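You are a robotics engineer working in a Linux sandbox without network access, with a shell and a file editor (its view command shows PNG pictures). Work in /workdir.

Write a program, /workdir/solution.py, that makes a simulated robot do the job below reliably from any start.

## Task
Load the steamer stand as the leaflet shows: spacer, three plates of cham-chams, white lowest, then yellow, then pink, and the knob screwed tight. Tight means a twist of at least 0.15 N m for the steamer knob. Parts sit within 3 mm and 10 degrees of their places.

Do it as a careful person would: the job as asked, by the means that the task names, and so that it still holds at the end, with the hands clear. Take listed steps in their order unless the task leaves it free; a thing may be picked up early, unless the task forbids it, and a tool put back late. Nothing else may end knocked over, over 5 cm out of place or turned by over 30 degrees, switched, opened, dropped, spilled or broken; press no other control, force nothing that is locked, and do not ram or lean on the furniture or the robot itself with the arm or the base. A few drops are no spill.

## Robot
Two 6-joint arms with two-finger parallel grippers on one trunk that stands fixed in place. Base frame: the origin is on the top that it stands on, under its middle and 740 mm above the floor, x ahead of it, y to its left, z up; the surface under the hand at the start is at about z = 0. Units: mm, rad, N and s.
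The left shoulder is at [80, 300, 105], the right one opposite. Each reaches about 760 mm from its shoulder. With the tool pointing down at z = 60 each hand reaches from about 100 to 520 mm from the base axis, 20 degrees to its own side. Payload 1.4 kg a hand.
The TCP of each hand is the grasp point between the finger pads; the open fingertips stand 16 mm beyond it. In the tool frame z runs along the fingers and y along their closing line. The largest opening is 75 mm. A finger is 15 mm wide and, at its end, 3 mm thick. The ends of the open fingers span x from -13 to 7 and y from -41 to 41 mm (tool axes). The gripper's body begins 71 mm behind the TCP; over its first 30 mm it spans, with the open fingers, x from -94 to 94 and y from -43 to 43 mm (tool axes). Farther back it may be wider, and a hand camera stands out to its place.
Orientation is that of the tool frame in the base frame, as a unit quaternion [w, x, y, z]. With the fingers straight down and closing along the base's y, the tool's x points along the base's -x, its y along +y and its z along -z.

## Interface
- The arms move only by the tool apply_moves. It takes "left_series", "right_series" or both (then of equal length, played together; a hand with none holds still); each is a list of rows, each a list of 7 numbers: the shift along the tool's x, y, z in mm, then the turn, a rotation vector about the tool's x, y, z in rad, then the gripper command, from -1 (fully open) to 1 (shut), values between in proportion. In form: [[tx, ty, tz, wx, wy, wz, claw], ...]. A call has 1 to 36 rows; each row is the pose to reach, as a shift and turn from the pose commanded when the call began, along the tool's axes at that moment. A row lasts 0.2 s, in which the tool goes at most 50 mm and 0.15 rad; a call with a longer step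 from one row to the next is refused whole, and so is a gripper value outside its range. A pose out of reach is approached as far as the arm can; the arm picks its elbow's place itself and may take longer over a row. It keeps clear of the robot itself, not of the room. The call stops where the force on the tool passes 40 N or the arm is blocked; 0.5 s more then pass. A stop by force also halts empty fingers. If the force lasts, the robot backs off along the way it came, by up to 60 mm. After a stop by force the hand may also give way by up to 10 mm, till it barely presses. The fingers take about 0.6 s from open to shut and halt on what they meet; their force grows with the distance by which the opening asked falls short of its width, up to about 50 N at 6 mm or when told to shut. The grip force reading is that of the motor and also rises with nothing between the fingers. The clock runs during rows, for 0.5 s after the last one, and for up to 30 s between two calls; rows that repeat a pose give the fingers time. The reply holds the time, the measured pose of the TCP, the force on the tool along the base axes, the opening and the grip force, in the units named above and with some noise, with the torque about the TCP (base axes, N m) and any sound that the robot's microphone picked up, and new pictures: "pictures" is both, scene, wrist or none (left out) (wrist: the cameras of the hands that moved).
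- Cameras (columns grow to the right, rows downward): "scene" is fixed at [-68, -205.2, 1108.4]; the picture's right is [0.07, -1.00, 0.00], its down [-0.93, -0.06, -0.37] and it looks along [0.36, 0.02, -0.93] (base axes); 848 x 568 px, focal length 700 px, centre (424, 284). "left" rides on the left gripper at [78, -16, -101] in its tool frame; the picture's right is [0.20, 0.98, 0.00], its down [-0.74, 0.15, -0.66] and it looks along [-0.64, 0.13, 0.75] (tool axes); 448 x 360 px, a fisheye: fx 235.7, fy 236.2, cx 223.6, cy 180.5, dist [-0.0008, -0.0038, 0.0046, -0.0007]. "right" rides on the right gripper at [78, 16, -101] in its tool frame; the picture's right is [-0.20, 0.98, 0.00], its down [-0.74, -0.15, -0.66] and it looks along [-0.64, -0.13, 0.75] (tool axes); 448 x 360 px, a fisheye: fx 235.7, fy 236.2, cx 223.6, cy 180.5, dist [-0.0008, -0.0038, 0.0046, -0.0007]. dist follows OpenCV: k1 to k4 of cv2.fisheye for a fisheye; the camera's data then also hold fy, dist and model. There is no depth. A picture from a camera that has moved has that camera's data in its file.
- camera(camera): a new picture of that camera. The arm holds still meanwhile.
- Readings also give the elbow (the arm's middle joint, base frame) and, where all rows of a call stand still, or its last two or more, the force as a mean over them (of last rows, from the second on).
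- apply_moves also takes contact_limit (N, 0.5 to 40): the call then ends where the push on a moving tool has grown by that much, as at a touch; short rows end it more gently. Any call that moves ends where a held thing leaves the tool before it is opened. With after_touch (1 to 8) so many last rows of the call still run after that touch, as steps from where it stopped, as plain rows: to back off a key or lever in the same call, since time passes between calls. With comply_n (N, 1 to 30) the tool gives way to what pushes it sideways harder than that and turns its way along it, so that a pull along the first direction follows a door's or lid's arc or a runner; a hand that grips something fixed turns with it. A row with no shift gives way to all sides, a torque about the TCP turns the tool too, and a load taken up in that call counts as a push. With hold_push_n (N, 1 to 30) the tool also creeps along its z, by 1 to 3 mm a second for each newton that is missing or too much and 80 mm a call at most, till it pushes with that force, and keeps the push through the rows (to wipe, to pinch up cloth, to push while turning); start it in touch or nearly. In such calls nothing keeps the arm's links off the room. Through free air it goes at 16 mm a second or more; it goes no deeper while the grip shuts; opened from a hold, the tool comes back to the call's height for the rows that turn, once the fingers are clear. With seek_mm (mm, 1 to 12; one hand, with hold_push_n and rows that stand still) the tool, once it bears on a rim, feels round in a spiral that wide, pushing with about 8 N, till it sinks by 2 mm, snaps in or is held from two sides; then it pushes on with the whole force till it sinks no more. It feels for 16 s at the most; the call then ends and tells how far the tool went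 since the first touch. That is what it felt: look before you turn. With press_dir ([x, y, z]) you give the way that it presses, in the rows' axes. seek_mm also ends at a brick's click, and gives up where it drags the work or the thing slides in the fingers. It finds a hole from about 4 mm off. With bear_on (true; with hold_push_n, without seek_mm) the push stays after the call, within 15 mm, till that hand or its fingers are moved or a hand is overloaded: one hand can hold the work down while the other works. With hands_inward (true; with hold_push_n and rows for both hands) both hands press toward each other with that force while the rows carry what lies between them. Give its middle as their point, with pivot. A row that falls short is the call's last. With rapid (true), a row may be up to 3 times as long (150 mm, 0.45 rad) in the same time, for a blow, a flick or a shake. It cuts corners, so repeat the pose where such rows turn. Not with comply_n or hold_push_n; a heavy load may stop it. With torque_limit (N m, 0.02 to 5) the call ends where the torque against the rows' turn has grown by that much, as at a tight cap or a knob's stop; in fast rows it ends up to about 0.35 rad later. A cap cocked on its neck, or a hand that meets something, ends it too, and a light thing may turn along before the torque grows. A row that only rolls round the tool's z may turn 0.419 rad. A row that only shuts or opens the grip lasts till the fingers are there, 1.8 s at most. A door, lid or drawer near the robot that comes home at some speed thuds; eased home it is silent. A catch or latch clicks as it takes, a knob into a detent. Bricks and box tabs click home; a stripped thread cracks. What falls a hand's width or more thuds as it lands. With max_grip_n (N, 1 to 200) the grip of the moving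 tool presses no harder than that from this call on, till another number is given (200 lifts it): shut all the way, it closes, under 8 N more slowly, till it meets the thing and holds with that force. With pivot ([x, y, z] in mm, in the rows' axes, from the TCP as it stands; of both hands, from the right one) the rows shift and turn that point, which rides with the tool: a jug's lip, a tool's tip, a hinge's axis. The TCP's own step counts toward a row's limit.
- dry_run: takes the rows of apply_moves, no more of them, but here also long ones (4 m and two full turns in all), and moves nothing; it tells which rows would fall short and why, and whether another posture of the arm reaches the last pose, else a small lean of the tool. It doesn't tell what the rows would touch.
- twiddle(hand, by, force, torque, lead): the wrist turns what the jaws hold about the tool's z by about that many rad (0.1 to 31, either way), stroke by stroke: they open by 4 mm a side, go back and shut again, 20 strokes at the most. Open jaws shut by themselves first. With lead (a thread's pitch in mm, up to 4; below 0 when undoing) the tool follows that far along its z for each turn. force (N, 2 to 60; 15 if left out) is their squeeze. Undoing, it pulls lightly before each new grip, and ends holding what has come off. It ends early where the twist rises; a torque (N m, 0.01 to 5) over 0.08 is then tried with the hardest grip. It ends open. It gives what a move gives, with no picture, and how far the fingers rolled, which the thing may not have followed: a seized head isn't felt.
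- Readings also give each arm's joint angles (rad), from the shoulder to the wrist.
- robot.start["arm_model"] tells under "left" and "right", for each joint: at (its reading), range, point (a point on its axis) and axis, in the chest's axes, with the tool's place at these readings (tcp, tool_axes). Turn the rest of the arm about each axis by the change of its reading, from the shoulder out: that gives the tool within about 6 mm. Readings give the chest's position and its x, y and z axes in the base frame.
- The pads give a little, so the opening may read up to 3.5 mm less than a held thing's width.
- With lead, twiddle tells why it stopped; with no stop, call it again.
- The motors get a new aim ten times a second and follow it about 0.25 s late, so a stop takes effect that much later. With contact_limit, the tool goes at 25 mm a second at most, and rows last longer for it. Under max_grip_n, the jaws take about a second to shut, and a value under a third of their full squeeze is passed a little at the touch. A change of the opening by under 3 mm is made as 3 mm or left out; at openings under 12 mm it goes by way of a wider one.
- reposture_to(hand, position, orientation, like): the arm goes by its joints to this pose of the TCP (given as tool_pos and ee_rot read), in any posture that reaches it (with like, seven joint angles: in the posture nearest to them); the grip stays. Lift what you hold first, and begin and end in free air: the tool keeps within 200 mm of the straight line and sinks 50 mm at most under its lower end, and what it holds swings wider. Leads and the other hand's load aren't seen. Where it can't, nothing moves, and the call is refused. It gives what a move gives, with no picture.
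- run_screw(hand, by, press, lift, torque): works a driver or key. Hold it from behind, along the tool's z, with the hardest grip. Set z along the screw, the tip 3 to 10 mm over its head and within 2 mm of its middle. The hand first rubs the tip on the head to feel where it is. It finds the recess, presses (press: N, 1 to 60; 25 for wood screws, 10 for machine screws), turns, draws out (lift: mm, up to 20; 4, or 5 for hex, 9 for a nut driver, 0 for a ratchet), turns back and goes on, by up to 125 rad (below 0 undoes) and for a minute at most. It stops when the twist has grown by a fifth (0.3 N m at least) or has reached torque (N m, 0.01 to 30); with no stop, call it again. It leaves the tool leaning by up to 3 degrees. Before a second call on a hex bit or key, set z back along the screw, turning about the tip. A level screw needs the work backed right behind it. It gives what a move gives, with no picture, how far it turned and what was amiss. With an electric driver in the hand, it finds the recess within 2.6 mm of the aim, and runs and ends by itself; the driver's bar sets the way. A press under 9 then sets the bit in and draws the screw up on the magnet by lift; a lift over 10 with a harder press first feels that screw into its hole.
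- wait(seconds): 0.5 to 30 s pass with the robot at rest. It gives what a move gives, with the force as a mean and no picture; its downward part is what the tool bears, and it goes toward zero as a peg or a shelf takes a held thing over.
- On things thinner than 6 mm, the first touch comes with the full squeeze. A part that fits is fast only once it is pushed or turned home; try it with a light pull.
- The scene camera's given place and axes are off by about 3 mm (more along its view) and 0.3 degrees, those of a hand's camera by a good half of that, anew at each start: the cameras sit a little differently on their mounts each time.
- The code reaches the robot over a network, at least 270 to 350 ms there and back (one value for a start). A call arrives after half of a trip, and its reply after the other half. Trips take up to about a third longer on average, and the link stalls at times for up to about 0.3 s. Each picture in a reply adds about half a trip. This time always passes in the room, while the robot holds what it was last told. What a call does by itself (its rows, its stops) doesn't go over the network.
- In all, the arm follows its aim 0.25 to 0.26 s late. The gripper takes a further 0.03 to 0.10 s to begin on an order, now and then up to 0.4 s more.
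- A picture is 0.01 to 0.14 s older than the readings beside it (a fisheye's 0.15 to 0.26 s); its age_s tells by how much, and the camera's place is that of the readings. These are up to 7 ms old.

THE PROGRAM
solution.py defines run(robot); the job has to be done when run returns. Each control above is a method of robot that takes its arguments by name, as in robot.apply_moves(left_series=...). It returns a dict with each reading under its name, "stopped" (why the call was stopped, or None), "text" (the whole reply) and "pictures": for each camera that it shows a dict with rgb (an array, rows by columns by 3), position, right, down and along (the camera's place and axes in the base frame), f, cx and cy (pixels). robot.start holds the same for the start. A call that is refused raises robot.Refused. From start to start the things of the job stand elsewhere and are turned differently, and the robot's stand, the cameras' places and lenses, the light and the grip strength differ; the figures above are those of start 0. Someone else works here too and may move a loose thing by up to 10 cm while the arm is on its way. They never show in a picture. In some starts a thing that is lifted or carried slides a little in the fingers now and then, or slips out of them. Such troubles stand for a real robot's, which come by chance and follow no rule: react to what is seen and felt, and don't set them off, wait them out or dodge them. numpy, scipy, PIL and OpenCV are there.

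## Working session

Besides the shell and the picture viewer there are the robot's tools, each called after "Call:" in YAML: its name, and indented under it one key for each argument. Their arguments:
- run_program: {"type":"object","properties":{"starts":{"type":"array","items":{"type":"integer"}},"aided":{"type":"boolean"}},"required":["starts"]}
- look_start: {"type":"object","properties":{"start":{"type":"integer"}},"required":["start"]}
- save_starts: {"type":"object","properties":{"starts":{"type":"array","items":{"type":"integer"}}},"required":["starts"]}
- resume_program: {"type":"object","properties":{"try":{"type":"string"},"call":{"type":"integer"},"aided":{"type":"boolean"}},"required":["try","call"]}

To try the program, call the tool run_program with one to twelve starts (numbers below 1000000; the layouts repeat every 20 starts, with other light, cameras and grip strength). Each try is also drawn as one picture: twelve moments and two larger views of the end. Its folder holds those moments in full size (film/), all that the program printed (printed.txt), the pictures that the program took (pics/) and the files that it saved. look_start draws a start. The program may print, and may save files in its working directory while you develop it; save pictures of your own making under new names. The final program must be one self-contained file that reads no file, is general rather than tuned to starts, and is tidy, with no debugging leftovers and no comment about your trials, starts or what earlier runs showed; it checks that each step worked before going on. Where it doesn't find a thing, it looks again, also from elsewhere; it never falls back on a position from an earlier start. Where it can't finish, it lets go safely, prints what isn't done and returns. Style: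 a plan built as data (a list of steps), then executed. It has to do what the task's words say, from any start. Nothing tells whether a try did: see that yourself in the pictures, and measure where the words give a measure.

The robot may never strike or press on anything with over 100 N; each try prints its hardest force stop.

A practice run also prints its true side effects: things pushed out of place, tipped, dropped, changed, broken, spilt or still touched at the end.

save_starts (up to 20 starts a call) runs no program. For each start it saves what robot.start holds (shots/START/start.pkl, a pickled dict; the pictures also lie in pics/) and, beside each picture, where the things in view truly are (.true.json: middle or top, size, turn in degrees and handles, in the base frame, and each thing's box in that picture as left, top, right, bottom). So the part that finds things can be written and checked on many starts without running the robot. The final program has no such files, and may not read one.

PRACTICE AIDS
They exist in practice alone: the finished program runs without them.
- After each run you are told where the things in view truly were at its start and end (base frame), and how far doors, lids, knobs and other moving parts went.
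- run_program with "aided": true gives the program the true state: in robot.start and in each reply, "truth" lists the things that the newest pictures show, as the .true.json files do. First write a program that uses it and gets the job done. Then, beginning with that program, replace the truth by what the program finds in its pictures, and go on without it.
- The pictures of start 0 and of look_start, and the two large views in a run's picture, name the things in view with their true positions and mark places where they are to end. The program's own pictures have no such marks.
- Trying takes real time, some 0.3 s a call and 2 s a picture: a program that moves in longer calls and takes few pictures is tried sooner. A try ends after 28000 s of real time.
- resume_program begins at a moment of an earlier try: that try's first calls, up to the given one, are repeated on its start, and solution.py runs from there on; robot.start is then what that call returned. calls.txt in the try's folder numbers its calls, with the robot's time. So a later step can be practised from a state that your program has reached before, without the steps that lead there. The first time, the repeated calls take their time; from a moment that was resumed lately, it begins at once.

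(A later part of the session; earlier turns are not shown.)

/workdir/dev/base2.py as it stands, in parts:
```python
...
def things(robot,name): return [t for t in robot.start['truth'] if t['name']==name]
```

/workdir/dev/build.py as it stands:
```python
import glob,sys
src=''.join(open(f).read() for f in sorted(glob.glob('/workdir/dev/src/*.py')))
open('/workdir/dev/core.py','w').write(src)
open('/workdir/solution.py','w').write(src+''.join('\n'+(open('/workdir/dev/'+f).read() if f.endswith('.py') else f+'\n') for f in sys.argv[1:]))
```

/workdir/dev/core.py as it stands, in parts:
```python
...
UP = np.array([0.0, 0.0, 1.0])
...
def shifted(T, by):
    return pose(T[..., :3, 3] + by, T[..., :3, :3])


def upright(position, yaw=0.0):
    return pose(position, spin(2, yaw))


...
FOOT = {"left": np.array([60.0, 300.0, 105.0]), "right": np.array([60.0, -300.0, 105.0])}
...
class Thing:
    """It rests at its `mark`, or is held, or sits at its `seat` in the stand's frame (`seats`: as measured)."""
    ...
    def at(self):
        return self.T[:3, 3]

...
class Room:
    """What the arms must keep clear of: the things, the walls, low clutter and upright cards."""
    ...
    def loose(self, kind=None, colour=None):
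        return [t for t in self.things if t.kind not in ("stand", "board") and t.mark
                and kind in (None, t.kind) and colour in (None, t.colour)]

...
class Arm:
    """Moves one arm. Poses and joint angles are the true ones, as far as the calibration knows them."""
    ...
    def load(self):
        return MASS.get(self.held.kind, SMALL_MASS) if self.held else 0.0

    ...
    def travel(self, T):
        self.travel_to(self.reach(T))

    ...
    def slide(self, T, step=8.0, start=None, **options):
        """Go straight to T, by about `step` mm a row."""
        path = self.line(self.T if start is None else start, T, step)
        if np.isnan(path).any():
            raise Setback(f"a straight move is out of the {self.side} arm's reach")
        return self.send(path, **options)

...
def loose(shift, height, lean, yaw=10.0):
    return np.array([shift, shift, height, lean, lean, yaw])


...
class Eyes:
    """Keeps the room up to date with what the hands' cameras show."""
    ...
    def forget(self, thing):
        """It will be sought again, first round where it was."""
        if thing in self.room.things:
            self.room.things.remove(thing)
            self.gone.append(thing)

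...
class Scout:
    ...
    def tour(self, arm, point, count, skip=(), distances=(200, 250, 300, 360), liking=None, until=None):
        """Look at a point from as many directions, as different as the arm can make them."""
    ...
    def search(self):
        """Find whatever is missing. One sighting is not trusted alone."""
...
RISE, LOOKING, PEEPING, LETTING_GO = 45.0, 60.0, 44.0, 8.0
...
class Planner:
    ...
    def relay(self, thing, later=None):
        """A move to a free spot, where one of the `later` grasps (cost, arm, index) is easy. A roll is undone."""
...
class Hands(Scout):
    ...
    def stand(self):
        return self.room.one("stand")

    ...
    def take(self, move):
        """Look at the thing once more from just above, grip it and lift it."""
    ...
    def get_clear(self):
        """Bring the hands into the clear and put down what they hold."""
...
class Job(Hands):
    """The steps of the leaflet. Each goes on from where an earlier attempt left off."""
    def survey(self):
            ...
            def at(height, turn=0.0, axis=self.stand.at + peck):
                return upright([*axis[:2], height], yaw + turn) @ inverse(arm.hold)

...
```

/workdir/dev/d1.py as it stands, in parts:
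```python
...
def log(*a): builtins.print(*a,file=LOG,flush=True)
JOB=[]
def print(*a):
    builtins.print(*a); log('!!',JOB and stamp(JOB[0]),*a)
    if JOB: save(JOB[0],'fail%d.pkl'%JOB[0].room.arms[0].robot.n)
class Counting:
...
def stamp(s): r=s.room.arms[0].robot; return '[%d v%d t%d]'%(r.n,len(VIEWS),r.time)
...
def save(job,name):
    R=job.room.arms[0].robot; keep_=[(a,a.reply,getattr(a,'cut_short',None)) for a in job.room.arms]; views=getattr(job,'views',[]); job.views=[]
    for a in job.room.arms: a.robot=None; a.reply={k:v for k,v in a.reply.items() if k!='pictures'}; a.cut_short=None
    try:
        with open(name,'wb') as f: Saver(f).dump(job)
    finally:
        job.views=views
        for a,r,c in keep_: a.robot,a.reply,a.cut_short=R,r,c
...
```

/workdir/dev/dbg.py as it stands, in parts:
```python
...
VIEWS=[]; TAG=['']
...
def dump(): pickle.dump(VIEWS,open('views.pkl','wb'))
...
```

```bash
cd /workdir/dev; grep -l dry_run *.py old*/*.py 2>/dev/null; grep -rh "robot's\|out of reach" ../runs/0[45]*/log.txt | cut -c1-330 | sed 's/[0-9]\+/N/g' | sort | uniq -c | sort -rn | head -12; grep -rh -A1 -B3 "robot's body" ../runs/05[01]*/log.txt | cut -c1-300 | head -40
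```

```text
x10.py
x8.py
     11    [N] left hand out of reach, approached as far as the arm can: row N (row N: the arm would meet the robot's body; short by N.N mm and N.N rad)
      2    [N] right hand out of reach, approached as far as the arm can: row N (row N: joint N at its end (N is at the shoulder); short by N.N mm and N.N rad)
== 0 [0 v0 t0] find the parts
== 1 [62 v23 t184] put the spacer on the stand
[62 v23 t184] take left spacer at [191. 131.   0.]  h22 t40 b0 -> [349. 138. 150.] h7 t40 b0 w18 cost 3.3
   [68] left hand out of reach, approached as far as the arm can: row 4 (row 4: the arm would meet the robot's body; short by 6.0 mm and 0.0 rad)
!! [69 v24 t216] put the spacer on the stand: the left hand was held up
```

```bash
cd /workdir/dev; cat x10.py; echo ------; cat x8.py | head -30; ls ../runs | tr '\n' ' ' | cut -c1-2500; ls *.py | tr '\n' ' '
```

```text
def run(robot):
    robot=Counting(robot,71); job=Loader(open('/workdir/runs/032_start21/state1.pkl','rb')).load(); room=job.room
    for a in room.arms: a.robot=robot
    for t in room.things: t.plate=None; t.hues=[]
    job.eyes.anywhere=False
    L,R=room.arms; out=[]; t0=time.time()
    things=[Thing('spacer',upright((145,312,0))),Thing('spacer',upright((130,242,0)))]
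    for a,home in ((L,pose((290,300,120),hand_axes(0,0))),(R,pose((200,120,150),hand_axes(rad(80),rad(35))))):
        job.use(a); a.width=40; a.travel(home)
        for th in things:
            G=GRASPS['spacer']; T0=th.T@G.poses; ok=np.isfinite(strain(a,T0)); n=0
            for k in np.flatnonzero(ok):
                if a is L and (k//12)%2: continue
                for lift in (0,45):
                    T=backed_off(T0[k],lift); q=a.reach(T); give,_=a.give(q,0); aim=chain(pose(FOOT[a.side]),q-give)[0]
                    mid=backed_off(aim,60); mid[:3,3]+=unit((aim[:3,3]-FOOT['left'])*(1,1,0))*70
                    rows=np.c_[difference(inverse(a.aim)@np.array([mid,aim]),np.eye(4)),[1-2*34/75]*2].tolist()
                    try: txt=robot.r.dry_run(**{a.side+'_series':rows})['text']
                    except robot.Refused as e: txt='REFUSED %s'%e
                    out.append((a.side,th.at,k,lift,aim,txt)); n+=1
                    if not ('every row' in txt or 'another' in txt): break
            builtins.print(a.side,th.at,n,round(time.time()-t0))
    pickle.dump(out,open('probe.pkl','wb'))
------
def run(robot):
    room=Room(); room.arms=[Arm(robot,side,room) for side in FOOT]; L,R=room.arms
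    for a in room.arms: a.errors=a.errors*0
    rng=np.random.default_rng(1); out=[]
    def rows(a,Ts): return np.c_[difference(inverse(a.aim)@np.array(Ts),np.eye(4)),-np.ones(len(Ts))].tolist()
    t0=time.time()
    while len(out)<260:
        a=L; sw=rng.uniform(-2.2,1.5); r=rng.uniform(30,200); z=rng.uniform(15,200)
        T=pose(FOOT[a.side]*(1,1,0)+r*flat(sw)+z*UP,hand_axes(sw+rng.uniform(-2.2,2.2),rad(rng.uniform(-40,45))))
        far=shifted(T,(330-r)*flat(sw)); path=nudged(far,difference(T,far)*np.linspace(0,1,24)[:,None])
        q=joints_for(pose(FOOT[a.side]),path); ok=a.leeway(q)>0.03
        n=np.argmin(np.r_[ok,False])
        if n<12: continue
        q0=a.motors; pre=chain(pose(FOOT[a.side]),q0+np.linspace(0,1,9)[1:-1,None]*(q[0]-q0))[0]
        Ts=np.concatenate([pre,path[:n]])
        try: r=robot.dry_run(left_series=rows(a,Ts))
        except robot.Refused as e: print(e); continue
        out.append((Ts,r['text']))
    pickle.dump(out,open('probe.pkl','wb')); print(time.time()-t0)
    for T,t in out[:4]: print(t[:500])
002_start4 003_start11 004_start12 005_start11 006_start5 006_start6 007_start5 008_start5 009_start5 010_start5 011_start5 012_start5 013_start5 014_start5 015_start5 016_start5 017_start5 018_start0 018_start16 018_start7 018_start9 019_start20 019_start27 019_start29 019_start36 020_start21 020_start22 020_start23 020_start24 020_start25 020_start26 020_start28 020_start30 021_start25 022_start25 023_start21 023_start25 024_start22 024_start25 025_start22 025_start25 026_start25 027_start20 027_start21 027_start22 027_start23 028_start21 029_start23 030_start23 031_start23 032_start20 032_start21 032_start22 032_start32 032_start36 032_start39 033_start16 034_start21 035_start41 035_start52 035_start56 035_start59 036_start60 036_start62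 036_start63 036_start64 036_start65 036_start66 036_start67 036_start68 037_start62 038_start69 038_start70 038_start71 038_start73 038_start74 038_start75 038_start77 038_start78 039_start62 040_start62 041_start80 041_start81 041_start82 041_start87 041_start88 041_start92 041_start96 041_start99 042_start88 043_start88 044_start88 045_start88 046_start88 047_start88 048_start100 048_start101 048_start102 049_start102 050_start103 050_start104 050_start105 050_start106 050_start107 050_start108 050_start109 050_start110 050_start111 050_start112 051_start123 051_start124 051_start125 051_start127 051_start128 051_start129 051_start130 051_start131 052_start127 053_start133 053_start134 053_start135 053_start136 053_start137 053_start138 053_start139 053_start140 
a_kin_old.py base0.py base1.py base2.py build.py core.py d1.py d2.py d5.py dbg.py e1.py e2.py e3.py e4.py e5.py e6.py e7.py ed.py fake.py geo.py kin.py mont.py mp.py off.py pk.py s1.py t1.py t10.py t100.py t101.py t102.py t103.py t104.py t105.py t106.py t107.py t108.py t109.py t11.py t110.py t111.py t112.py t113.py t114.py t115.py t116.py t117.py t118.py t119.py t12.py t120.py t121.py t122.py t13.py t14.py t15.py t16.py t17.py t18.py t19.py t2.py t20.py t21.py t22.py t23.py t24.py t25.py t26.py t27.py t28.py t29.py t3.py t30.py t31.py t32.py t33.py t34.py t35.py t36.py t37.py t38.py t39.py t4.py t40.py t41.py t42.py t43.py t44.py t45.py t46.py t47.py t48.py t49.py t5.py t50.py t51.py t52.py t53.py t54.py t55.py t56.py t57.py t58.py t59.py t6.py t60.py t61.py t62.py t63.py t64.py t65.py t66.py t67.py t68.py t69.py t7.py t70.py t71.py t72.py t73.py t74.py t75.py t76.py t77.py t78.py t79.py t8.py t80.py t81.py t82.py t83.py t84.py t85.py t86.py t87.py t88.py t89.py t9.py t90.py t91.py t92.py t93.py t94.py topset.py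 vis0.py vm.py x0.py x1.py x10.py x2.py x3.py x4.py x5.py x6.py x7.py x8.py x9.py 
```

```bash
cd /workdir/dev; for r in 032_start39 035_start59 041_start99; do echo $r; grep -n "at \[1[0-5][0-9]\. \|at \[ 1[0-5][0-9]\. " -A4 ../runs/$r/log.txt | cut -c1-200 | head -24; done; python3 - <<'E'
import glob,json,numpy as np
rows=[]
for d in sorted(glob.glob('../shots/*')):
    seen={}
    for f in glob.glob(d+'/pics/*.true.json'):
        J=json.load(open(f)); J=J if isinstance(J,list) else J.get('things',J)
        for t in J:
            c=t.get('centre') or t.get('middle')
            if c and any(w in t['name'] for w in('cham','sleeve','steamer knob')): seen[tuple(c)]=t
    for c,t in seen.items():
        g=min(np.hypot(c[0]-60,c[1]-s*300) for s in(1,-1)); g0=np.hypot(c[0],c[1])
        if g<115 or g0<140: rows.append((round(g),round(g0),d[9:],t['name'],c,t.get('yaw')))
for r in sorted(rows): print(r)
E
```

```text
032_start39
035_start59
3:[90 v39 t283] take left spacer at [157. 203.  -0.]  h-68 t40 b0 -> [389. 379. 150.] h-18 t40 b0 w18 cost 3.7
4-   [92] left hand out of reach, approached as far as the arm can: row 30 (row 30: the arm would meet the robot's body; short by 3.0 mm and 0.017 rad)
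5-!! [93 v39 t304] put the spacer on the stand: a pose is out of the left arm's reach
6:[97 v39 t310] take left spacer at [157. 203.  -0.]  h-61 t30 b0 -> [389. 379. 150.] h-11 t30 b0 w18 cost 3.7
7-   down [ 0.1 -0.2  0.3]
8-   opening 17.3 29.5
9-[109 v42 t342] stack [389.2 379.2  -0.4] y3 TRUE [390. 380.   0.] y-85 t0
10-   v42 in hand [ 0.9  0.4 -0.4  3.4  0.6  7.8] 17.3 est [388. 378. 187.] TRUE [389. 379. 187.] y-87 t0
--
18:[129 v47 t393] take left plate at [134. 481.   0.]  h37 t45 b0 -> [389. 379. 150.] h-13 t45 b0 w18 cost 1.4
19-   down [-0.1 -0.  -0.4]
20-   opening 18.0 60.5
21-   v48 in hand [ 0.9  0.2  0.1 -0.   0.3 -0.3] 18.0 est [388. 378. 185.] TRUE [388. 380. 185.] y84 t1
22-   height 153.8 yaw -97
--
95:[386 v97 t972] take left yellow cham-cham at [142. 334.  10.] [  0. -43. -37. -32.] h86 t-15 b16 -> [208. 338.  10.] h-74 t-15 b16 w24 cost 21.8 RELAY
96-   [391] left hand out of reach, approached as far as the arm can: row 2 (row 2: the arm would meet the robot's body; short by 6.0 mm and 0.0 rad)
97-   [393] left hand out of reach, approached as far as the arm can: row 1 (row 1: the arm would meet the robot's body; short by 13.0 mm and 0.0 rad)
98-   [395] left hand out of reach, approached as far as the arm can: row 1 (row 1: the arm would meet the robot's body; short by 14.0 mm and 0.0 rad)
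99-   [397] left hand out of reach, approached as far as the arm can: row 1 (row 1: the arm would meet the robot's body; short by 15.0 mm and 0.0 rad)
--
103:[404 v98 t997] take left yellow cham-cham at [142. 334.  10.] [  0. -61. -35. -50.] h50 t-24 b0 -> [208. 338.  10.] h-108 t-24 b0 w33 cost 26.3 RELAY
104-   [409] left hand out of reach, approached as far as the arm can: row 4 (row 4: the arm would meet the robot's body; short by 9.0 mm and 0.0 rad)
105-!! [410 v99 t1008] lay the yellow cham-chams in it: the left hand was held up
041_start99
4:[65 v24 t195] take left spacer at [156. 203.   0.]  h-68 t40 b0 -> [389. 379. 150.] h-16 t40 b0 w18 cost 3.7
5-   [68] left hand out of reach, approached as far as the arm can: row 29 (row 29: the arm would meet the robot's body; short by 5.0 mm and 0.035 rad)
6-!! [69 v24 t211] put the spacer on the stand: a pose is out of the left arm's reach
7:[73 v24 t216] take left spacer at [156. 203.   0.]  h-68 t35 b0 -> [389. 379. 150.] h-16 t35 b0 w18 cost 3.7
8-   down [ 0.3  0.1 -0.8]
9-   opening 17.6 29.5
10-[86 v27 t250] stack [389.  378.7  -0.4] y5 TRUE [390. 380.   0.] y-85 t0
11-   v27 in hand [ 1.7 -0.5  1.9  3.7 -0.7  3.8] 17.4 est [388. 377. 185.] TRUE [389. 379. 185.] y-92 t1
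--
19:[106 v32 t300] take left plate at [134. 480.   0.]  h37 t45 b0 -> [389. 379. 150.] h-7 t45 b0 w18 cost 1.4
20-   down [ 0.1 -0.2 -0.1]
21-   opening 17.8 59.9
22-   v33 in hand [ 1.   0.2  0.5 -8.6  0.5 -9. ] 17.8 est [388. 378. 184.] TRUE [388. 379. 184.] y89 t1
23-   height 155.1 yaw -91
--
116:[440 v89 t1033] take left yellow cham-cham at [142. 334.  10.] [  0. -50. -52. -51.] h84 t-15 b16 -> [208. 338.  10.] h-74 t-15 b16 w24 cost 21.3 RELAY
117-   [445] left hand out of reach, approached as far as the arm can: row 2 (row 2: the arm would meet the robot's body; short by 4.0 mm and 0.0 rad)
118-   [447] left hand out of reach, approached as far as the arm can: row 1 (row 1: the arm would meet the robot's body; short by 8.0 mm and 0.017 rad)
119-   [449] left hand out of reach, approached as far as the arm can: row 1 (row 1: the arm would meet the robot's body; short by 8.0 mm and 0.017 rad)
120-   [451] left hand out of reach, approached as far as the arm can: row 1 (row 1: the arm would meet the robot's body; short by 11.0 mm and 0.017 rad)
--
125:[461 v90 t1060] take left yellow cham-cham at [142. 334.  10.] [  0. -50. -52. -51.] h49 t-24 b0 -> [208. 338.  10.] h-108 t-24 b0 w33 cost 26.2 RELAY
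126-   [467] left hand out of reach, approached as far as the arm can: row 4 (row 4: the arm would meet the robot's body; short by 11.0 mm and 0.0 rad)
127-!! [468 v91 t1072] lay the yellow cham-chams in it: the left hand was held up
(86, 344, '1', 'spacer sleeve', (145.0, 312.0, 12.0), 127.0)
(89, 363, '19', 'yellow cham-cham', (142.0, 334.0, 10.0), -72.0)
(91, 275, '16', 'spacer sleeve', (130.0, 242.0, 12.0), 97.0)
(200, 137, '14', 'spacer sleeve', (91.0, -102.0, 12.0), 121.0)
```

```bash
cd /workdir/dev; cat ../runs/053_start134/printed.txt; grep -n reposture ../runs/053_start134/calls.txt | awk '{printf "%s(%s) ",$1,$2}'; echo; grep -rh "held up on its way" -B6 ../runs/0[345]*/log.txt | cut -c1-230 | tail -40; echo; grep -rh " w28 \| w33 \| w39 " -A4 ../runs/0[345]*/log.txt | cut -c1-190 | grep -v "down\|out of reach" | head -60
```

```text
lay the yellow cham-chams in it: the left arm was held up on its way
lay the yellow cham-chams in it: the right arm was held up on its way
lay the yellow cham-chams in it: the left arm was held up on its way
lay the pink cham-chams in it: the left hand was held up
Done.
2:2(3.1) 4:4(6.4) 6:6(10.5) 27:27(67.4) 47:47(126.7) 57:57(161.2) 244:244(565.9) 311:311(699.1) 316:316(708.0) 369:369(815.9) 374:374(822.3) 403:403(890.8) 458:458(996.8) 463:463(1003.4) 526:526(1139.0) 531:531(1145.6) 535:535(1155.7) 613:613(1312.8) 801:801(1840.5) 
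--
   v101 put [233.5 362.9  10. ] [ 25.  -1.  -5. -20.] TRUE [234. 363.  10.] y-60 t0
!! [488 v102 t1132] lay the yellow cham-chams in it: a yellow cham-cham does not sit in its pocket
[490 v102 t1135] take left yellow cham-cham askew at [335. 380.  88.] [   0. -117.  -35.  -59.] h-15 t16 b0 -> [234. 442.  10.] h66 t16 b0 w24 cost 12.7 RELAY
   down [0.4 0.2 0.2]
   opening 23.5 7.0
   [501] heard: thud stopped in row 11 (left hand): the held thing left the tool; the commanded pose is now the measured one
!! [502 v103 t1159] lay the yellow cham-chams in it: the left arm was held up on its way
--
   down [ 0.6 -1.5  2.5]
   v105 put [ 337.4 -102.2   22. ] [ 25. -18.  -1. -16.] TRUE [ 337. -101.   22.] y-150 t0
[554 v106 t1212] take left pink cham-cham at [ 337. -102.   22.] [  0. -43. -26. -41.] h-94 t16 b8 -> [341. 115. 128.] h-54 t16 b8 w24 cost 0.6
   down [ 0.7 -2.   2.8]
   opening 24.2 6.4
   [566] heard: thud stopped in row 10 (left hand): the held thing left the tool; the commanded pose is now the measured one
!! [567 v107 t1234] lay the pink cham-chams in it: the left arm was held up on its way
--
[143 v43 t408] stack [ 368.3 -118.7    0.1] y-2 TRUE [ 369. -119.   35.] y-92 t2
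== 4 [143 v43 t408] lay the white cham-chams in it
[146 v44 t424] take right white cham-cham at [ 204. -516.   10.] [  0. -27. -28. -67.] h107 t-8 b0 -> [ 367. -165.   48.] h-116 t-8 b0 w24 cost 0.0
   down [-0.5  0.2 -0.3]
   opening 23.8 6.4
   [157] stopped in row 14 (right hand): the held thing left the tool; the commanded pose is now the measured one
!! [158 v45 t455] lay the white cham-chams in it: the right arm was held up on its way
--
!! [389 v83 t887] lay the yellow cham-chams in it: the left hand was held up
[400 v86 t906] confirm yellow cham-cham [262. 288.  10.]
[406 v89 t925] take left yellow cham-cham at [261. 287.  10.] [  0. -20. -23. -29.] h0 t16 b8 -> [380. 333.  88.] h-98 t16 b8 w24 cost 0.8
   down [ 0.1  0.  -0.6]
   opening 24.5 2.8
   [414] stopped in row 6 (left hand): the held thing left the tool; the commanded pose is now the measured one
!! [415 v90 t947] lay the yellow cham-chams in it: the left arm was held up on its way
--
   v61 in hand [ 0.1  0.2 -0.   1.6 -2.2 -0.4] 23.7 est [448. 296. 137.] TRUE [448. 295. 137.] y-11 t4
   down [ 0.3 -0.1 -0.4]
[278 v63 t693] take left yellow cham-cham at [387.  54.  22.] [  0. -28. -46. -22.] h43 t16 b0 -> [357. 312.  88.] h-13 t16 b0 w24 cost 0.2
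   down [0.4 0.4 0.1]
   opening 23.7 5.9
   [287] stopped in row 7 (left hand): the held thing left the tool; the commanded pose is now the measured one
!! [288 v64 t714] lay the yellow cham-chams in it: the left arm was held up on its way

[404 v98 t997] take left yellow cham-cham at [142. 334.  10.] [  0. -61. -35. -50.] h50 t-24 b0 -> [208. 338.  10.] h-108 t-24 b0 w33 cost 26.3 RELAY
!! [410 v99 t1008] lay the yellow cham-chams in it: the left hand was held up
[414 v99 t1013] take left yellow cham-cham at [142. 334.  10.] [  0. -59. -33. -67.] h50 t-16 b0 -> [208. 338.  10.] h-109 t-16 b0 w33 cost 26.5 RELAY
!! [420 v100 t1023] lay the yellow cham-chams in it: the left hand was held up
[424 v100 t1028] take left yellow cham-cham at [142. 334.  10.] [  0. -57. -34. -86.] h49 t-32 b0 -> [208. 338.  10.] h-108 t-32 b0 w33 cost 26.8 RELAY
!! [430 v101 t1039] lay the yellow cham-chams in it: the left hand was held up
[434 v101 t1044] take left yellow cham-cham at [142. 334.  10.] [   0.  -55.  -30. -102.] h39 t-32 b0 -> [208. 338.  10.] h-103 t-32 b0 w39 cost 31.5 RELAY
   opening 38.4 3.7
   v102 in hand [-0.1 -0.2 -0.8 -6.7  3.6 -2.5] 38.4 est [207. 337.  57.] TRUE [207. 338.  56.] y134 t0
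--
[461 v90 t1060] take left yellow cham-cham at [142. 334.  10.] [  0. -50. -52. -51.] h49 t-24 b0 -> [208. 338.  10.] h-108 t-24 b0 w33 cost 26.2 RELAY
!! [468 v91 t1072] lay the yellow cham-chams in it: the left hand was held up
[472 v91 t1077] take left yellow cham-cham at [142. 334.  10.] [  0. -50. -52. -51.] h49 t-16 b0 -> [208. 338.  10.] h-109 t-16 b0 w33 cost 26.3 RELAY
!! [479 v92 t1088] lay the yellow cham-chams in it: the left hand was held up
[483 v92 t1093] take left yellow cham-cham at [142. 334.  10.] [  0. -50. -52. -51.] h48 t-32 b0 -> [208. 338.  10.] h-108 t-32 b0 w33 cost 26.7 RELAY
!! [490 v93 t1104] lay the yellow cham-chams in it: the left hand was held up
[494 v93 t1109] take left yellow cham-cham at [142. 334.  10.] [  0. -50. -52. -51.] h39 t-32 b0 -> [208. 338.  10.] h-103 t-32 b0 w39 cost 31.7 RELAY
   opening 38.9 3.0
   v94 in hand [ 0.2 -0.1 -0.3 -0.6  1.  -0.2] 38.9 est [208. 337.  58.] TRUE [209. 337.  57.] y135 t0
```

View /workdir/runs/053_start134/film.png

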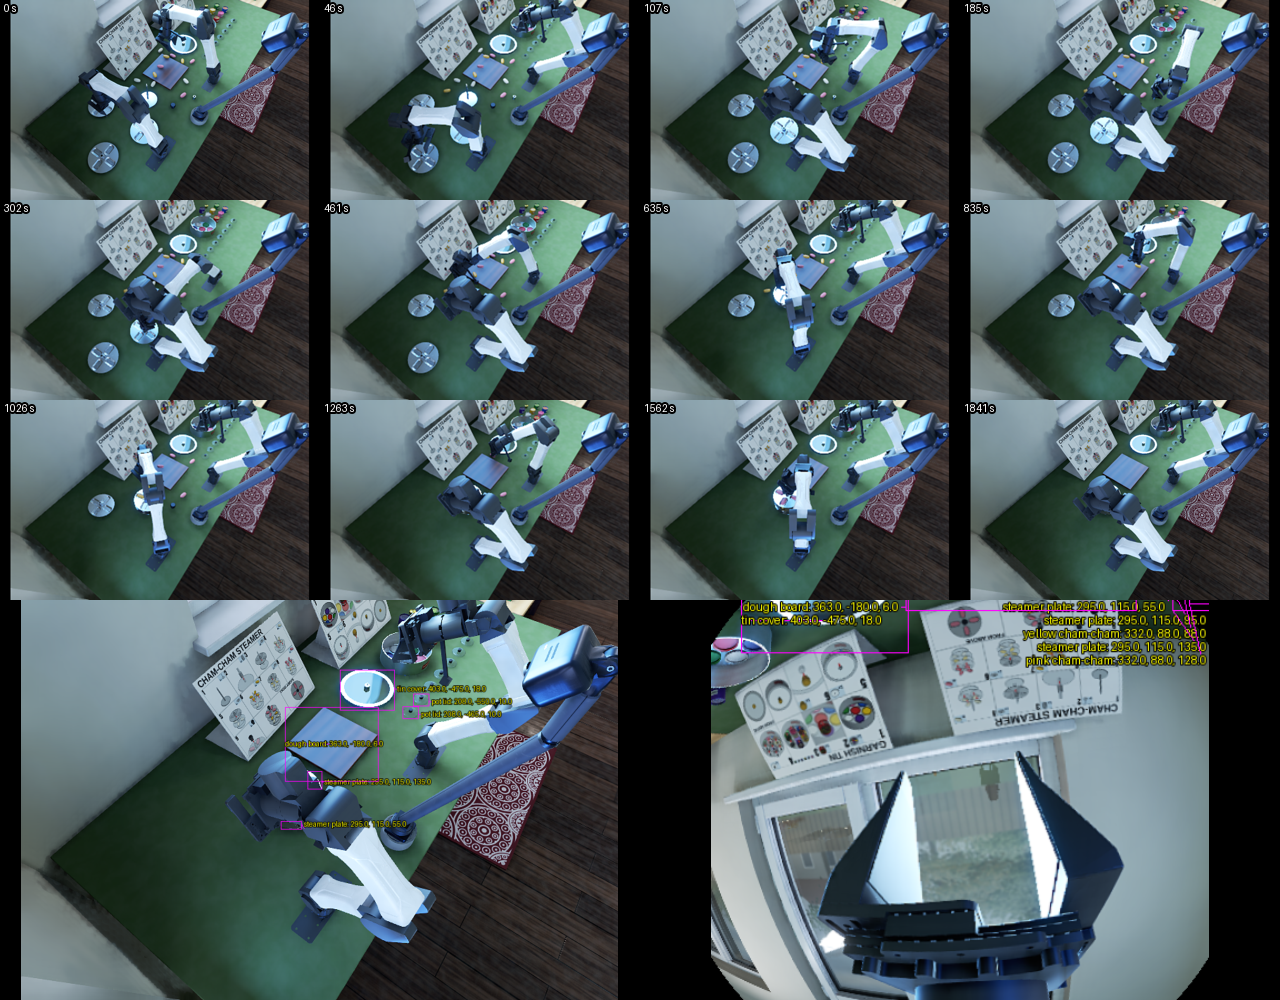

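```bash
cd /workdir/dev; cp -r src src_bak11; cat src/e_parts.py; cat off.py; grep -n "^==" ../runs/051_start124/log.txt; grep -n "take.*\(spacer\|knob\)" ../runs/051_start12[345]/log.txt | cut -c1-170
```

```text
# ---------------------------------------------------------------- each kind of thing in a picture

DOTS = fourfold(grid(45.85 + 7.98 * np.arange(-2, 3), (-4.5, 4.5), [POCKET_FLOOR]))
WALLS = fourfold(grid((44, 50, 56, 62), (-16.5, -13.5, -10.5, 10.5, 13.5, 16.5), [7]))
BASE_FACE = (58.1, 8.0)
QUARTER_TURNS = rad(np.arange(-45, 45, 0.5))


def square(half, height, count, share):
    """Points along the middle `share` of a square's sides, and the way out from each."""
    return (fourfold(grid([half], np.linspace(-half, half, count) * share, [height])),
            fourfold(np.tile([1.0, 0, 0], (count, 1))))


def seek_disc(view, T, radius, height, doubt):
    """T shifted by up to `doubt` so that a disc lies on something that stands out from the green table."""
    steps = np.arange(-doubt, doubt + 1, 3)
    shifts = grid(steps, steps, np.arange(-2, 3) * doubt / 5)
    X, outward = circle(radius, height, 60)
    X, outward = carry(T, X), outward @ T[:3, :3].T
    normal = view.across(X, np.cross(T[:3, 2], outward), outward)[1]
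    uv = view.project(X + shifts[:, None])
    seen = view.shows(uv)
    step = np.clip(view.pick(view.green, uv + 2.5 * normal) - view.pick(view.green, uv - 2.5 * normal), -0.15, 0.15)
    return shifted(T, shifts[((step * seen).sum(1) / (seen.sum(1) + 10)).argmax()])


def disc_edge(view, T, radius, height, width):
    image, least = (view.logs[..., 2], 0.03) if width > 3 else (view.soft[..., 2], 2)
    return level_edge(view, T, circle(radius, height, 120), image, width, -1, least, 1)


def bore_edge(view, T, height, width):
    return level_edge(view, T, square(BORE_HALF, height, 5, 0.6), view.soft[..., 1], width, 1, 6)


def plate_rim(view, T, width):
    return {"rim": disc_edge(view, T, PLATE_RIM, PLATE_TOP, max(width, 2.5))}


def plate_features(view, T, width):
    found, depth = view.spots(view.project(carry(T, DOTS)), min(width, 2))
    keep = depth > 0.008
    dots = np.repeat(DOTS[keep], 2, 0), np.tile(np.eye(2), (keep.sum(), 1)), np.repeat(found[keep], 2, 0), 0
    return plate_rim(view, T, width) | {"dots": dots}


def plate_turned(view, T):
    """T turned so that the pockets' walls fall on edges and the steam holes on specks, and how well the walls show."""
    turns = T @ upright((0, 0, 0), QUARTER_TURNS)
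    uv = view.project(carry(turns, WALLS))
    walls = (view.pick(view.rough, uv) * view.shows(uv)).sum(1) / (view.shows(uv).sum(1) + 1) + 0.01
    contrast = walls / np.roll(walls, len(walls) // 2)
    uv = view.project(carry(turns, DOTS))[:, None] + grid(*[range(-3, 4)] * 2)[:, None]
    holes = (np.clip(view.pick(view.specks, uv), -0.05, 0.04) * view.shows(uv)).mean(2).max(1)
    best = (holes + 0.03 * walls / walls.max()).argmax()
    return turns[best], contrast[best]


def fit_plate(view, guess, stray):
    """The fit tells the plate's turn only where its pockets show, and exactly only where its steam holes do.
    A wide search may end on the rim of a plate below, so a narrow one is made as well."""
    sought = seek_disc(view, guess, PLATE_RIM, PLATE_TOP, stray[0]) if stray[0] > 5 else guess
    rim = max((Fit(T, plate_rim, view, widths, guess, np.r_[stray[:5], 0.01])
               for T, widths in ((sought, (9, 5, 2.5)), (guess, (4, 2.5, 2.5)))), key=lambda fit: fit.score)
    if rim.met["rim"] < 30:
        return None
    rim.T, contrast = plate_turned(view, rim.T)
    fit = Fit(rim.T, plate_features, view, (2, 1.5, 1.25), guess, np.r_[stray[:5], 1])
    uv = view.project(carry(fit.T, DOTS))
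    depth = (view.pick(view.specks, uv) * view.shows(uv)).sum() / (view.shows(uv).sum() + 1)
    if fit.met["rim"] < 30 or fit.met["dots"] < 16 or depth < 0.035:
        fit = rim.turn_within(0.08 if contrast > 1.8 else 10)
    fit.plain = (contrast > 2.3 and fit.met["rim"] >= 85) or (depth > 0.05 and fit.met["rim"] >= 50)
    return fit


def rod_line(view, T, width):
    """Features for the rod's axis above the spacer: where three of its edges show best, however it is turned."""
    side = np.cross(T[:3, 2], unit((view.at - T[:3, 3]) * (1, 1, 0)))
    share, offsets = np.linspace(0, 1, 36), np.arange(-width - 7, width + 7.01, 0.125)
    X = np.interp(share, (0, 1), (SPACER_SEAT + SPACER_HEIGHT + 9, ROD_TOP - 3))[:, None] * UP
    uv = view.project(carry(T, X)[:, None] + offsets[:, None] * side)
    seen = view.shows(uv).all(1)
    strip = ndimage.uniform_filter1d(view.pick(view.logs, uv), 3, axis=0)
    slope = norm(np.gradient(ndimage.gaussian_filter1d(strip, 2, axis=1), axis=1), axis=2) * 8
    slope = np.sqrt(slope + 0.01) * seen[:, None]
    ends = grid(*[np.arange(-width, width + 0.01, 0.25)] * 2)
    shifts = ends[:, :1] * (1 - share) + ends[:, 1:] * share
    index = np.round((shifts + width) * 8).astype(int)
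    profile = sum(row[start[:, None] + np.arange(113)] for row, start in zip(slope, index.T)) / len(X)
    corners = np.round(56 + 44 * np.sin(QUARTER_TURNS[::4, None] + (-QUARTER, 0, QUARTER))).astype(int)
    apart = np.minimum(np.abs(corners[:, 1:2] - corners[:, ::2]).min(1) / 16, 1)
    left, middle, right = np.moveaxis(profile[:, corners], -1, 0)
    best = (left + right + 0.7 * apart * (middle - np.median(profile[:, 32:81], axis=1)[:, None])).max(1).argmax()
    keep = np.flatnonzero(seen & (seen.mean() > 0.5) & (np.abs(ends[best]).max() < width))[::3]
    uv, normal = view.across(carry(T, X[keep]) + shifts[best, keep, None] * side, T[:3, 2], side)
    return X[keep], normal, uv, 0


def stand_base(view, T, width):
    return {"rim": disc_edge(view, T, *BASE_FACE, width)}


def stand_features(view, T, width):
    return stand_base(view, T, 2.5) | {"rod": rod_line(view, T, width)}


def fit_stand(view, guess, stray):
    """The stand without plates."""
    stray = np.r_[stray[:5], 0.01]
    rim = Fit(seek_disc(view, guess, *BASE_FACE, stray[0]), stand_base, view, (7, 4, 2.5), guess, stray, swell=0.5)
    if rim.met["rim"] < 45:
        return None
    fit = Fit(rim.T, stand_features, view, (np.clip(round(100 * stray[3]), 2, 5), 2), guess, stray, swell=0.5)
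    rod = view.project(carry(fit.T, np.outer(np.linspace(50, ROD_TOP, 20), UP)))
    fit.plain = fit.met["rim"] >= 75 and fit.met["rod"] >= 6 and view.pick(view.table, rod)[view.shows(rod)].mean() < 0.6
    return fit.turn_within(10) if fit.met["rim"] >= 45 else None


def sideways(view, T, doubt, step):
    """Shifts of up to `doubt` across the line of sight."""
    steps = step * np.arange(-(doubt // step), doubt // step + 1)
    return grid(steps, steps) @ np.linalg.svd((T[:3, 3] - view.at)[None])[2][1:]


def spacer_features(view, T, width):
    top = level_edge(view, T, circle(SLEEVE_RADIUS, SPACER_HEIGHT, 28), view.soft, width, 0, 4, 1)
    return {"top": top, "bore": bore_edge(view, T, SPACER_HEIGHT, width),
            "side": silhouette(view, T, CLOUDS["spacer"], 24, view.logs, width, 0.04)}


def fit_spacer(view, guess, stray):
    """First the black square of its bore is sought, at every turn."""
    shifts = sideways(view, guess, min(1.5 * stray[:3].max(), 12), 0.7)
    tries = shifted(guess @ upright((0, 0, 0), QUARTER_TURNS[::20, None]), shifts).reshape(-1, 4, 4)
    inner, outer = (view.pick(view.logs[..., 1], view.project(carry(tries, square(half, SPACER_HEIGHT, 4, share)[0])))
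                    for half, share in ((2.8, 0.9), (5.8, 0.75)))
    T = tries[(np.quantile(outer, 0.3, axis=1) - inner.mean(1)).argmax()]
    fit = Fit(T, spacer_features, view, (2, 1.5, 1.5), guess, np.r_[stray[:5], 0.3])
    fit.plain = fit.met["bore"] >= 17 and fit.met["top"] >= 22
    return fit if fit.met["bore"] >= 10 and fit.met["bore"] + fit.met["top"] >= 22 else None


def knob_features(view, T, width):
    features = {}
    for part, other, count in (("knob", "neck", 40), ("neck", "knob", 24)):
        X, normal, found, _ = silhouette(view, T, CLOUDS[part], count, view.tints, width, 0.03)
        _, uv, outward = outline(view, T, CLOUDS[other], 30)
        keep = ((view.project(carry(T, X))[:, None] - uv) * outward).sum(2).max(1) > 1
        features[part] = X[keep], normal[keep], found[keep], 1
    return features


def fit_knob(view, guess, stray):
    """It is less green than the table, and darker than anything else."""
    fit = fit_outline(view, guess, np.r_[stray[:5], 0.01], "knob", knob_features, [0], [view.table, view.logs[..., 1]])
    inner = np.quantile(view.pick(view.logs[..., 1], scaled_outline(view, fit.T, "knob", 0.8)), 0.25)
    black = inner < tone(view, view.logs[..., 1], fit.T, "knob", 2.2) - 0.5 and tone(view, view.warm, fit.T, "knob", 0.7) < -0.4
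    fit.plain = fit.met["knob"] >= 18 and sum(fit.met.values()) >= 25 and black
    return fit.turn_within(10) if fit.met["knob"] + fit.met["neck"] >= 16 else None


def seek_outline(view, T, kind, doubt, turns, image):
    """T shifted by up to `doubt` and turned so that `image` rises outward all round the thing."""
    shifts, tries = sideways(view, T, doubt, norm(view.at - T[:3, 3]) / 130), []
    for turn in turns:
        turned_T = pose(T[:3, 3], spin(2, turn) @ T[:3, :3])
        X, _, normal = outline(view, turned_T, CLOUDS[kind], 28)
        uv = view.project(carry(turned_T, X) + shifts[:, None])
        step = view.pick(image, uv + 2 * normal) - view.pick(image, uv - 2 * normal)
        score = (np.tanh(step / 0.4) * view.shows(uv)).sum(1)
        tries.append((score.max(), shifted(turned_T, shifts[score.argmax()])))
    return max(tries, key=lambda scored: scored[0])[1]


def fit_outline(view, guess, stray, kind, features, turns, images):
    starts = [guess] + [seek_outline(view, guess, kind, 1.5 * stray[:3].max(), turns, image) for image in images]
    return max((Fit(T, features, view, (3, 2, 1.5), guess, stray) for T in starts), key=lambda fit: fit.score)


def sweet_features(view, T, width):
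    return {"outline": silhouette(view, T, CLOUDS["sweet"], 48, view.soft, width, 4)}


def fit_sweet(view, guess, stray):
    """It is redder than the table and the board, and of a warmer hue than the steel."""
    turns = rad(np.arange(-90, 90, 15) if stray[5] > 0.5 else (-12, 0, 12) if stray[5] > 0.25 else [0])
    fit = fit_outline(view, guess, stray, "sweet", sweet_features, turns, [-view.logs[..., 0], -view.warm])
    fit.share = fit.met["outline"] / max(view.shows(outline(view, fit.T, CLOUDS["sweet"], 48)[1]).sum(), 25)
    red, warm = tone(view, np.dstack([view.logs[..., 0], view.warm]), fit.T, "sweet", 0.6)
    around, table = tone(view, np.dstack([view.logs[..., 0], view.table]), fit.T, "sweet", 1.6)
    fit.plain = fit.met["outline"] >= 35 and red > around + table - 0.35 and (warm > -0.85 or red > 5.5)
    return fit if fit.share >= 0.55 else None


def fit_on_plate(view, guess, stray, plate):
    """Unlike an empty pocket, a cham-cham is smooth, and warmer than the steel round it."""
    fit = fit_sweet(view, guess, stray)
    if not fit or fit.met["outline"] < 24:
        return None
    inner = cv2.fillConvexPoly(0 * view.free, scaled_outline(view, fit.T, "sweet", 0.62).round().astype("int32"), 1) & view.free > 0
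    steel = view.pick(view.warm, view.project(carry(plate, circle(PLATE_RIM - 10, PLATE_TOP, 24)[0])))
    smooth = inner.any() and np.quantile(view.specks[inner], 0.99) < 0.055
    return fit if smooth and np.median(view.warm[inner]) > np.quantile(steel, 0.2) + 0.3 else None


def pink_yaw(view, middle):
    """The turn of a plate that is full of pink cham-chams, which hide its steam holes."""
    spines = fourfold(grid(POCKET_OUT + np.arange(-16, 17, 4), (-8, -4, 0, 4, 8), [POCKETS[0, 2, 3]]))
    uv = view.project(carry(upright(middle, QUARTER_TURNS), spines))
    pink = (np.clip(view.pick(view.logs, uv) @ (1, -1, 0), 0.03, 0.25) * view.shows(uv)).sum(1) / (view.shows(uv).sum(1) + 1)
    return np.angle(pink @ np.exp(4j * QUARTER_TURNS)) / 4


def scaled_outline(view, T, kind, share):
    uv = outline(view, T, CLOUDS[kind], 24)[1]
    return uv.mean(0) + share * (uv - uv.mean(0))


def tone(view, image, T, kind, share):
    """The image's usual value on a ring inside or outside a thing's outline."""
    return np.median(view.pick(image, scaled_outline(view, T, kind, share)), axis=0)


def hue_of(view, T):
    """How yellow and how pink a cham-cham looks."""
    return tone(view, view.logs @ [[0, 1], [1, -2], [-1, 1]], T, "sweet", 0.6)


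def colour_of(hues):
    yellow, pink = np.median(hues, axis=0)
    return "yellow" if yellow > 0.14 else "pink" if pink > 0.09 else "white"


FITS = {"plate": fit_plate, "stand": fit_stand, "spacer": fit_spacer, "knob": fit_knob, "sweet": fit_sweet}
IN_HAND = {"sweet": loose(2, 2, 0.15, 0.2), "spacer": loose(1, 2, 0.04), "plate": loose(4, 4, 0.1), "knob": loose(1, 2, 0.04)}


def fit_held(view, kind, T):
    """A thing that was gripped at T. A tall one may have slid a good way down the fingers."""
    best = FITS[kind](view, T, IN_HAND[kind])
    for slid in (6, 12, 18) * (kind != "sweet"):
        fit = FITS[kind](view, shifted(T, -slid * UP), np.maximum(IN_HAND[kind], loose(3, 3, 0.1, 0)))
        if fit and (fit.plain or kind == "spacer" and fit.score > 40) and not (best and best.score > 0.85 * fit.score):
            best = fit
    return best
# offline helpers: rebuild views from a views.pkl
exec(open('/workdir/dev/core.py').read()); exec(open('/workdir/dev/dbg.py').read())
class FakeArm(Arm):
    def __init__(s,r,errors=None):
        s.side=r['side']; s.errors=(r['errors'] if errors is None else errors).copy(); s.told_eye=r['told_eye']; s.opening=r['opening']; s._state=r['state']; s.held=None; s.first_motors=r.get('first')
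    @property
    def state(s): return s._state
def records(run): return pickle.load(open('/workdir/runs/%s/views.pkl'%run,'rb'))
def load(run,final=True,only=None):
    V=records(run); E={r['side']:r['errors'] for r in V}; out=[]
    for i,r in enumerate(V):
        if only is not None and i not in only: out.append(None); continue
        v=View(r['pic'],FakeArm(r,E[r['side']] if final else None)); v.rec=r; v.tag=r['tag']; out.append(v)
    return out
def replay(run):
    V=records(run); room=Room(); A={}
    for r in V:
        if r['side'] not in A: A[r['side']]=FakeArm(r,USUAL)
    room.arms=list(A.values()); eyes=Eyes(room)
    def views():
        for r in V:
            a=A[r['side']]; a._state=r['state']; a.opening=r['opening']; v=View(r['pic'],a); v.rec=r; v.tag=r['tag']; yield v
    return room,eyes,views()
def all_truth(V):
    T={}
    for r in V:
        for t in r['truth'] or []: T[(t['name'],tuple(t['centre']))]=t
    return list(T.values())
def crop(v,uv,h=32,k=6,g=.8,marks=(),label=''):
    x,y=np.round(uv).astype(int); im=cv2.copyMakeBorder(v.lens['rgb'],h+200,h+200,h+200,h+200,0)[y+200:y+200+2*h,x+200:x+200+2*h]
    im=cv2.resize((255*(im/255.)**g).astype('uint8'),None,fx=k,fy=k,interpolation=cv2.INTER_CUBIC)[...,::-1].copy()
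    for P,c in marks:
        for p in P: cv2.circle(im,tuple(np.round((p-(x-h,y-h)+.5)*k*8).astype(int)),10,c,-1,cv2.LINE_AA,3)
    im=im[::-1,::-1].copy(); cv2.putText(im,label,(3,14),0,.45,(0,255,255),1); return im
def sheet(ims,cols,name='a'):
    ims=[cv2.resize(i,ims[0].shape[1::-1]) for i in ims]
    while len(ims)%cols: ims.append(0*ims[0])
    cv2.imwrite('/workdir/dev/v/%s.png'%name,np.vstack([np.hstack(ims[i:i+cols]) for i in range(0,len(ims),cols)]))
import sys
def compare(room,AT):
    out=[]
    for t in room.things:
        if t.kind=='board': out.append('board %s %.0f'%(t.at[:2].round(),np.degrees(yaw_of(t.T)))); continue
        m=[x for x in AT if (x['name'] in KIND or 'cham' in x['name']) and from_truth(x).kind==t.kind and from_truth(x).colour==t.colour and gap(x['centre'],t.at)<25]
        if not m: out.append('%s@%s?'%(t,t.at[:2].round())); continue
        x=from_truth(m[0]); d=t.at-x.at; tilt=m[0].get('tilt',0); dy=np.degrees(wrap(yaw_of(t.T)-yaw_of(x.T),math.pi if t.kind=='sweet' else QUARTER))*(t.kind not in('knob','stand'))
        if norm(d)>2.5 or abs(dy)>4 or t.kind=='sweet' and (tilt%180 or t.askew or t.roll or not t.roll_is_sure):
            out.append('%s d%s y%.0f'%(t,d.round(),dy)+(' tilt%d %s'%(tilt,'askew' if t.askew else (t.votes-t.votes.max()).round()) if t.kind=='sweet' else ''))
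    return out
def load_room(run):
    d=pickle.load(open('/workdir/runs/%s/room.pkl'%run,'rb')); room=Room(); room.heights,room.to_cards,room.left_wall=d['heights'],d['to_cards'],d['wall']
    for k,c,T,v in d['things']:
        t=Thing(k,T,c); t.votes=v; room.things.append(t)
    for t in room.things:
        if t.kind!='board': room.put(t,t.T)
    return room,d
def state(run,name):
    return Loader(open('/workdir/runs/%s/%s.pkl'%(run,name if isinstance(name,str) else 'state%d'%name),'rb')).load()
def hb(arm,T): return 'h%.0f t%.0f b%.0f'%(np.degrees(wrap(math.atan2(-T[0,1],T[1,1])-bearing(arm,T[:3,3]))),np.degrees(math.asin(-T[2,0])),np.degrees(math.asin(T[2,1])))
def upgrade(job):
    job.eyes.anywhere=getattr(job.eyes,'anywhere',True)
    for t in job.room.things: t.plate=getattr(t,'plate',None); t.hues=getattr(t,'hues',[])
    for a in job.room.arms: a.barred=[]
    return job
def upgrade(job):
    job.eyes.gone=getattr(job.eyes,'gone',[])
    for a in job.room.arms: a.barred=getattr(a,'barred',[])
    return job
Thing.stops=[]
1:== 0 [0 v0 t0] find the parts
4:== 1 [62 v22 t209] put the spacer on the stand
15:== 2 [90 v29 t280] clear the space round the stand
16:== 3 [90 v29 t280] put plate 1 on the stand
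34:== 4 [129 v36 t375] lay the white cham-chams in it
76:== 5 [282 v63 t695] put plate 2 on the stand
87:== 6 [318 v70 t769] lay the yellow cham-chams in it
118:== 7 [425 v86 t978] put plate 3 on the stand
131:== 8 [461 v93 t1059] lay the pink cham-chams in it
161:== 9 [571 v111 t1273] set the knob on the stud
169:== 10 [595 v116 t1324] screw the knob tight
181:== 11 [724 v140 t1750] take the hands away
182:== end [726 v140 t1757] cpu 90 MB 235
../runs/051_start123/log.txt:3:[68 v25 t185] take left spacer at [349. -39.   0.]  h46 t40 b0 -> [407.  89. 150.] h-7 t40 b0 w18 cost 2.8
../runs/051_start123/log.txt:152:[540 v105 t1183] take left knob at [248. 159.   0.]  h7 t35 b0 -> [406.  89. 150.] h-1 t35 b0 w32 cost 0.1
../runs/051_start124/log.txt:5:[62 v22 t209] take right spacer at [ 242. -138.    0.]  h4 t40 b0 -> [ 383. -110.  150.] h-16 t40 b0 w18 cost 2.8
../runs/051_start124/log.txt:162:[571 v111 t1273] take right knob at [ 109. -143.   -0.]  h-58 t35 b0 -> [ 384. -110.  150.] h-10 t35 b0 w32 cost 0.1
../runs/051_start125/log.txt:3:[63 v25 t166] take left spacer at [338. 191.   0.]  h23 t40 b0 -> [359.  68. 150.] h-18 t40 b0 w18 cost 2.8
../runs/051_start125/log.txt:162:[557 v111 t1237] take left knob at [477. 131.   0.]  h-83 t50 b0 -> [363.  66. 150.] h22 t50 b0 w32 cost 3.0
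```

```bash
cd /workdir/dev; cat > x11.py <<'E'
def run(robot):
    robot=Counting(robot); room=Room(); room.arms=[Arm(robot,side,room) for side in FOOT]; job=Job(room,Eyes(room)); JOB.append(job)
    try:
        job.survey(); log('== 1',stamp(job)); save(job,'state1.pkl'); rng=np.random.default_rng(int(abs(job.stand.at[0]*100)))
        for kind,name in(('spacer','sleeve'),('knob','steamer knob')):
            for trial in range(4):
                try:
                    job.search(); thing=room.loose(kind)[0]; move=job.planner.relay(thing)
                    if not move: break
                    a=move.arm; job.take(move); h=rng.choice([10,25,45,45,80]); T=shifted(move.goal@move.grasp,h*UP)
                    a.travel(shifted(T,max(47-h,0)*UP)); a.slide(T); a.width=a.opening+8; a.held=None; a.slide(shifted(T,[rng.normal()*10,rng.normal()*10,30]),6); job.eyes.forget(thing)
                    a.width=LOOKING; a.slide(shifted(a.T,30*UP)); r=robot.wait(seconds=3); job.eyes.sought=[]; TAG[0]='drop '+kind
                    job.tour(a,move.goal[:3,3]+12*UP,1,[],(300,360)); t=[t for t in a.reply['truth'] if name in t['name']]
                    builtins.print(kind,'h',h,'at',move.goal[:3,3],'->',t and (t[0]['centre'],t[0]['yaw'],t[0].get('tilt')),'v',len(VIEWS))
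                    if not t: break
                    job.tour(a,np.array(t[0]['centre'],float),4,[],(170,210,260)); t=[t for t in a.reply['truth'] if name in t['name']] or t
                    log('after',kind,t[0],len(VIEWS),stamp(job))
                    if t[0].get('tilt',0)>10:
                        ob=Thing('knob',upright(np.array(t[0]['centre'])*(1,1,0))); ob.kind='knob'; room.things.append(ob) if kind=='spacer' and 0 else None
                        job.eyes.sought=['knob']*(kind=='spacer'); TAG[0]=''; break
                    job.eyes.sought=[kind]; TAG[0]=''
                except Setback as e: builtins.print(e); job.get_clear()
            job.eyes.sought=['knob']
        log('== end',stamp(job)); save(job,'state2.pkl')
    except Exception: builtins.print(traceback.format_exc()[-600:])
    finally: dump()
E
python3 build.py dbg.py d1.py x11.py
```

```text
(no output)
```

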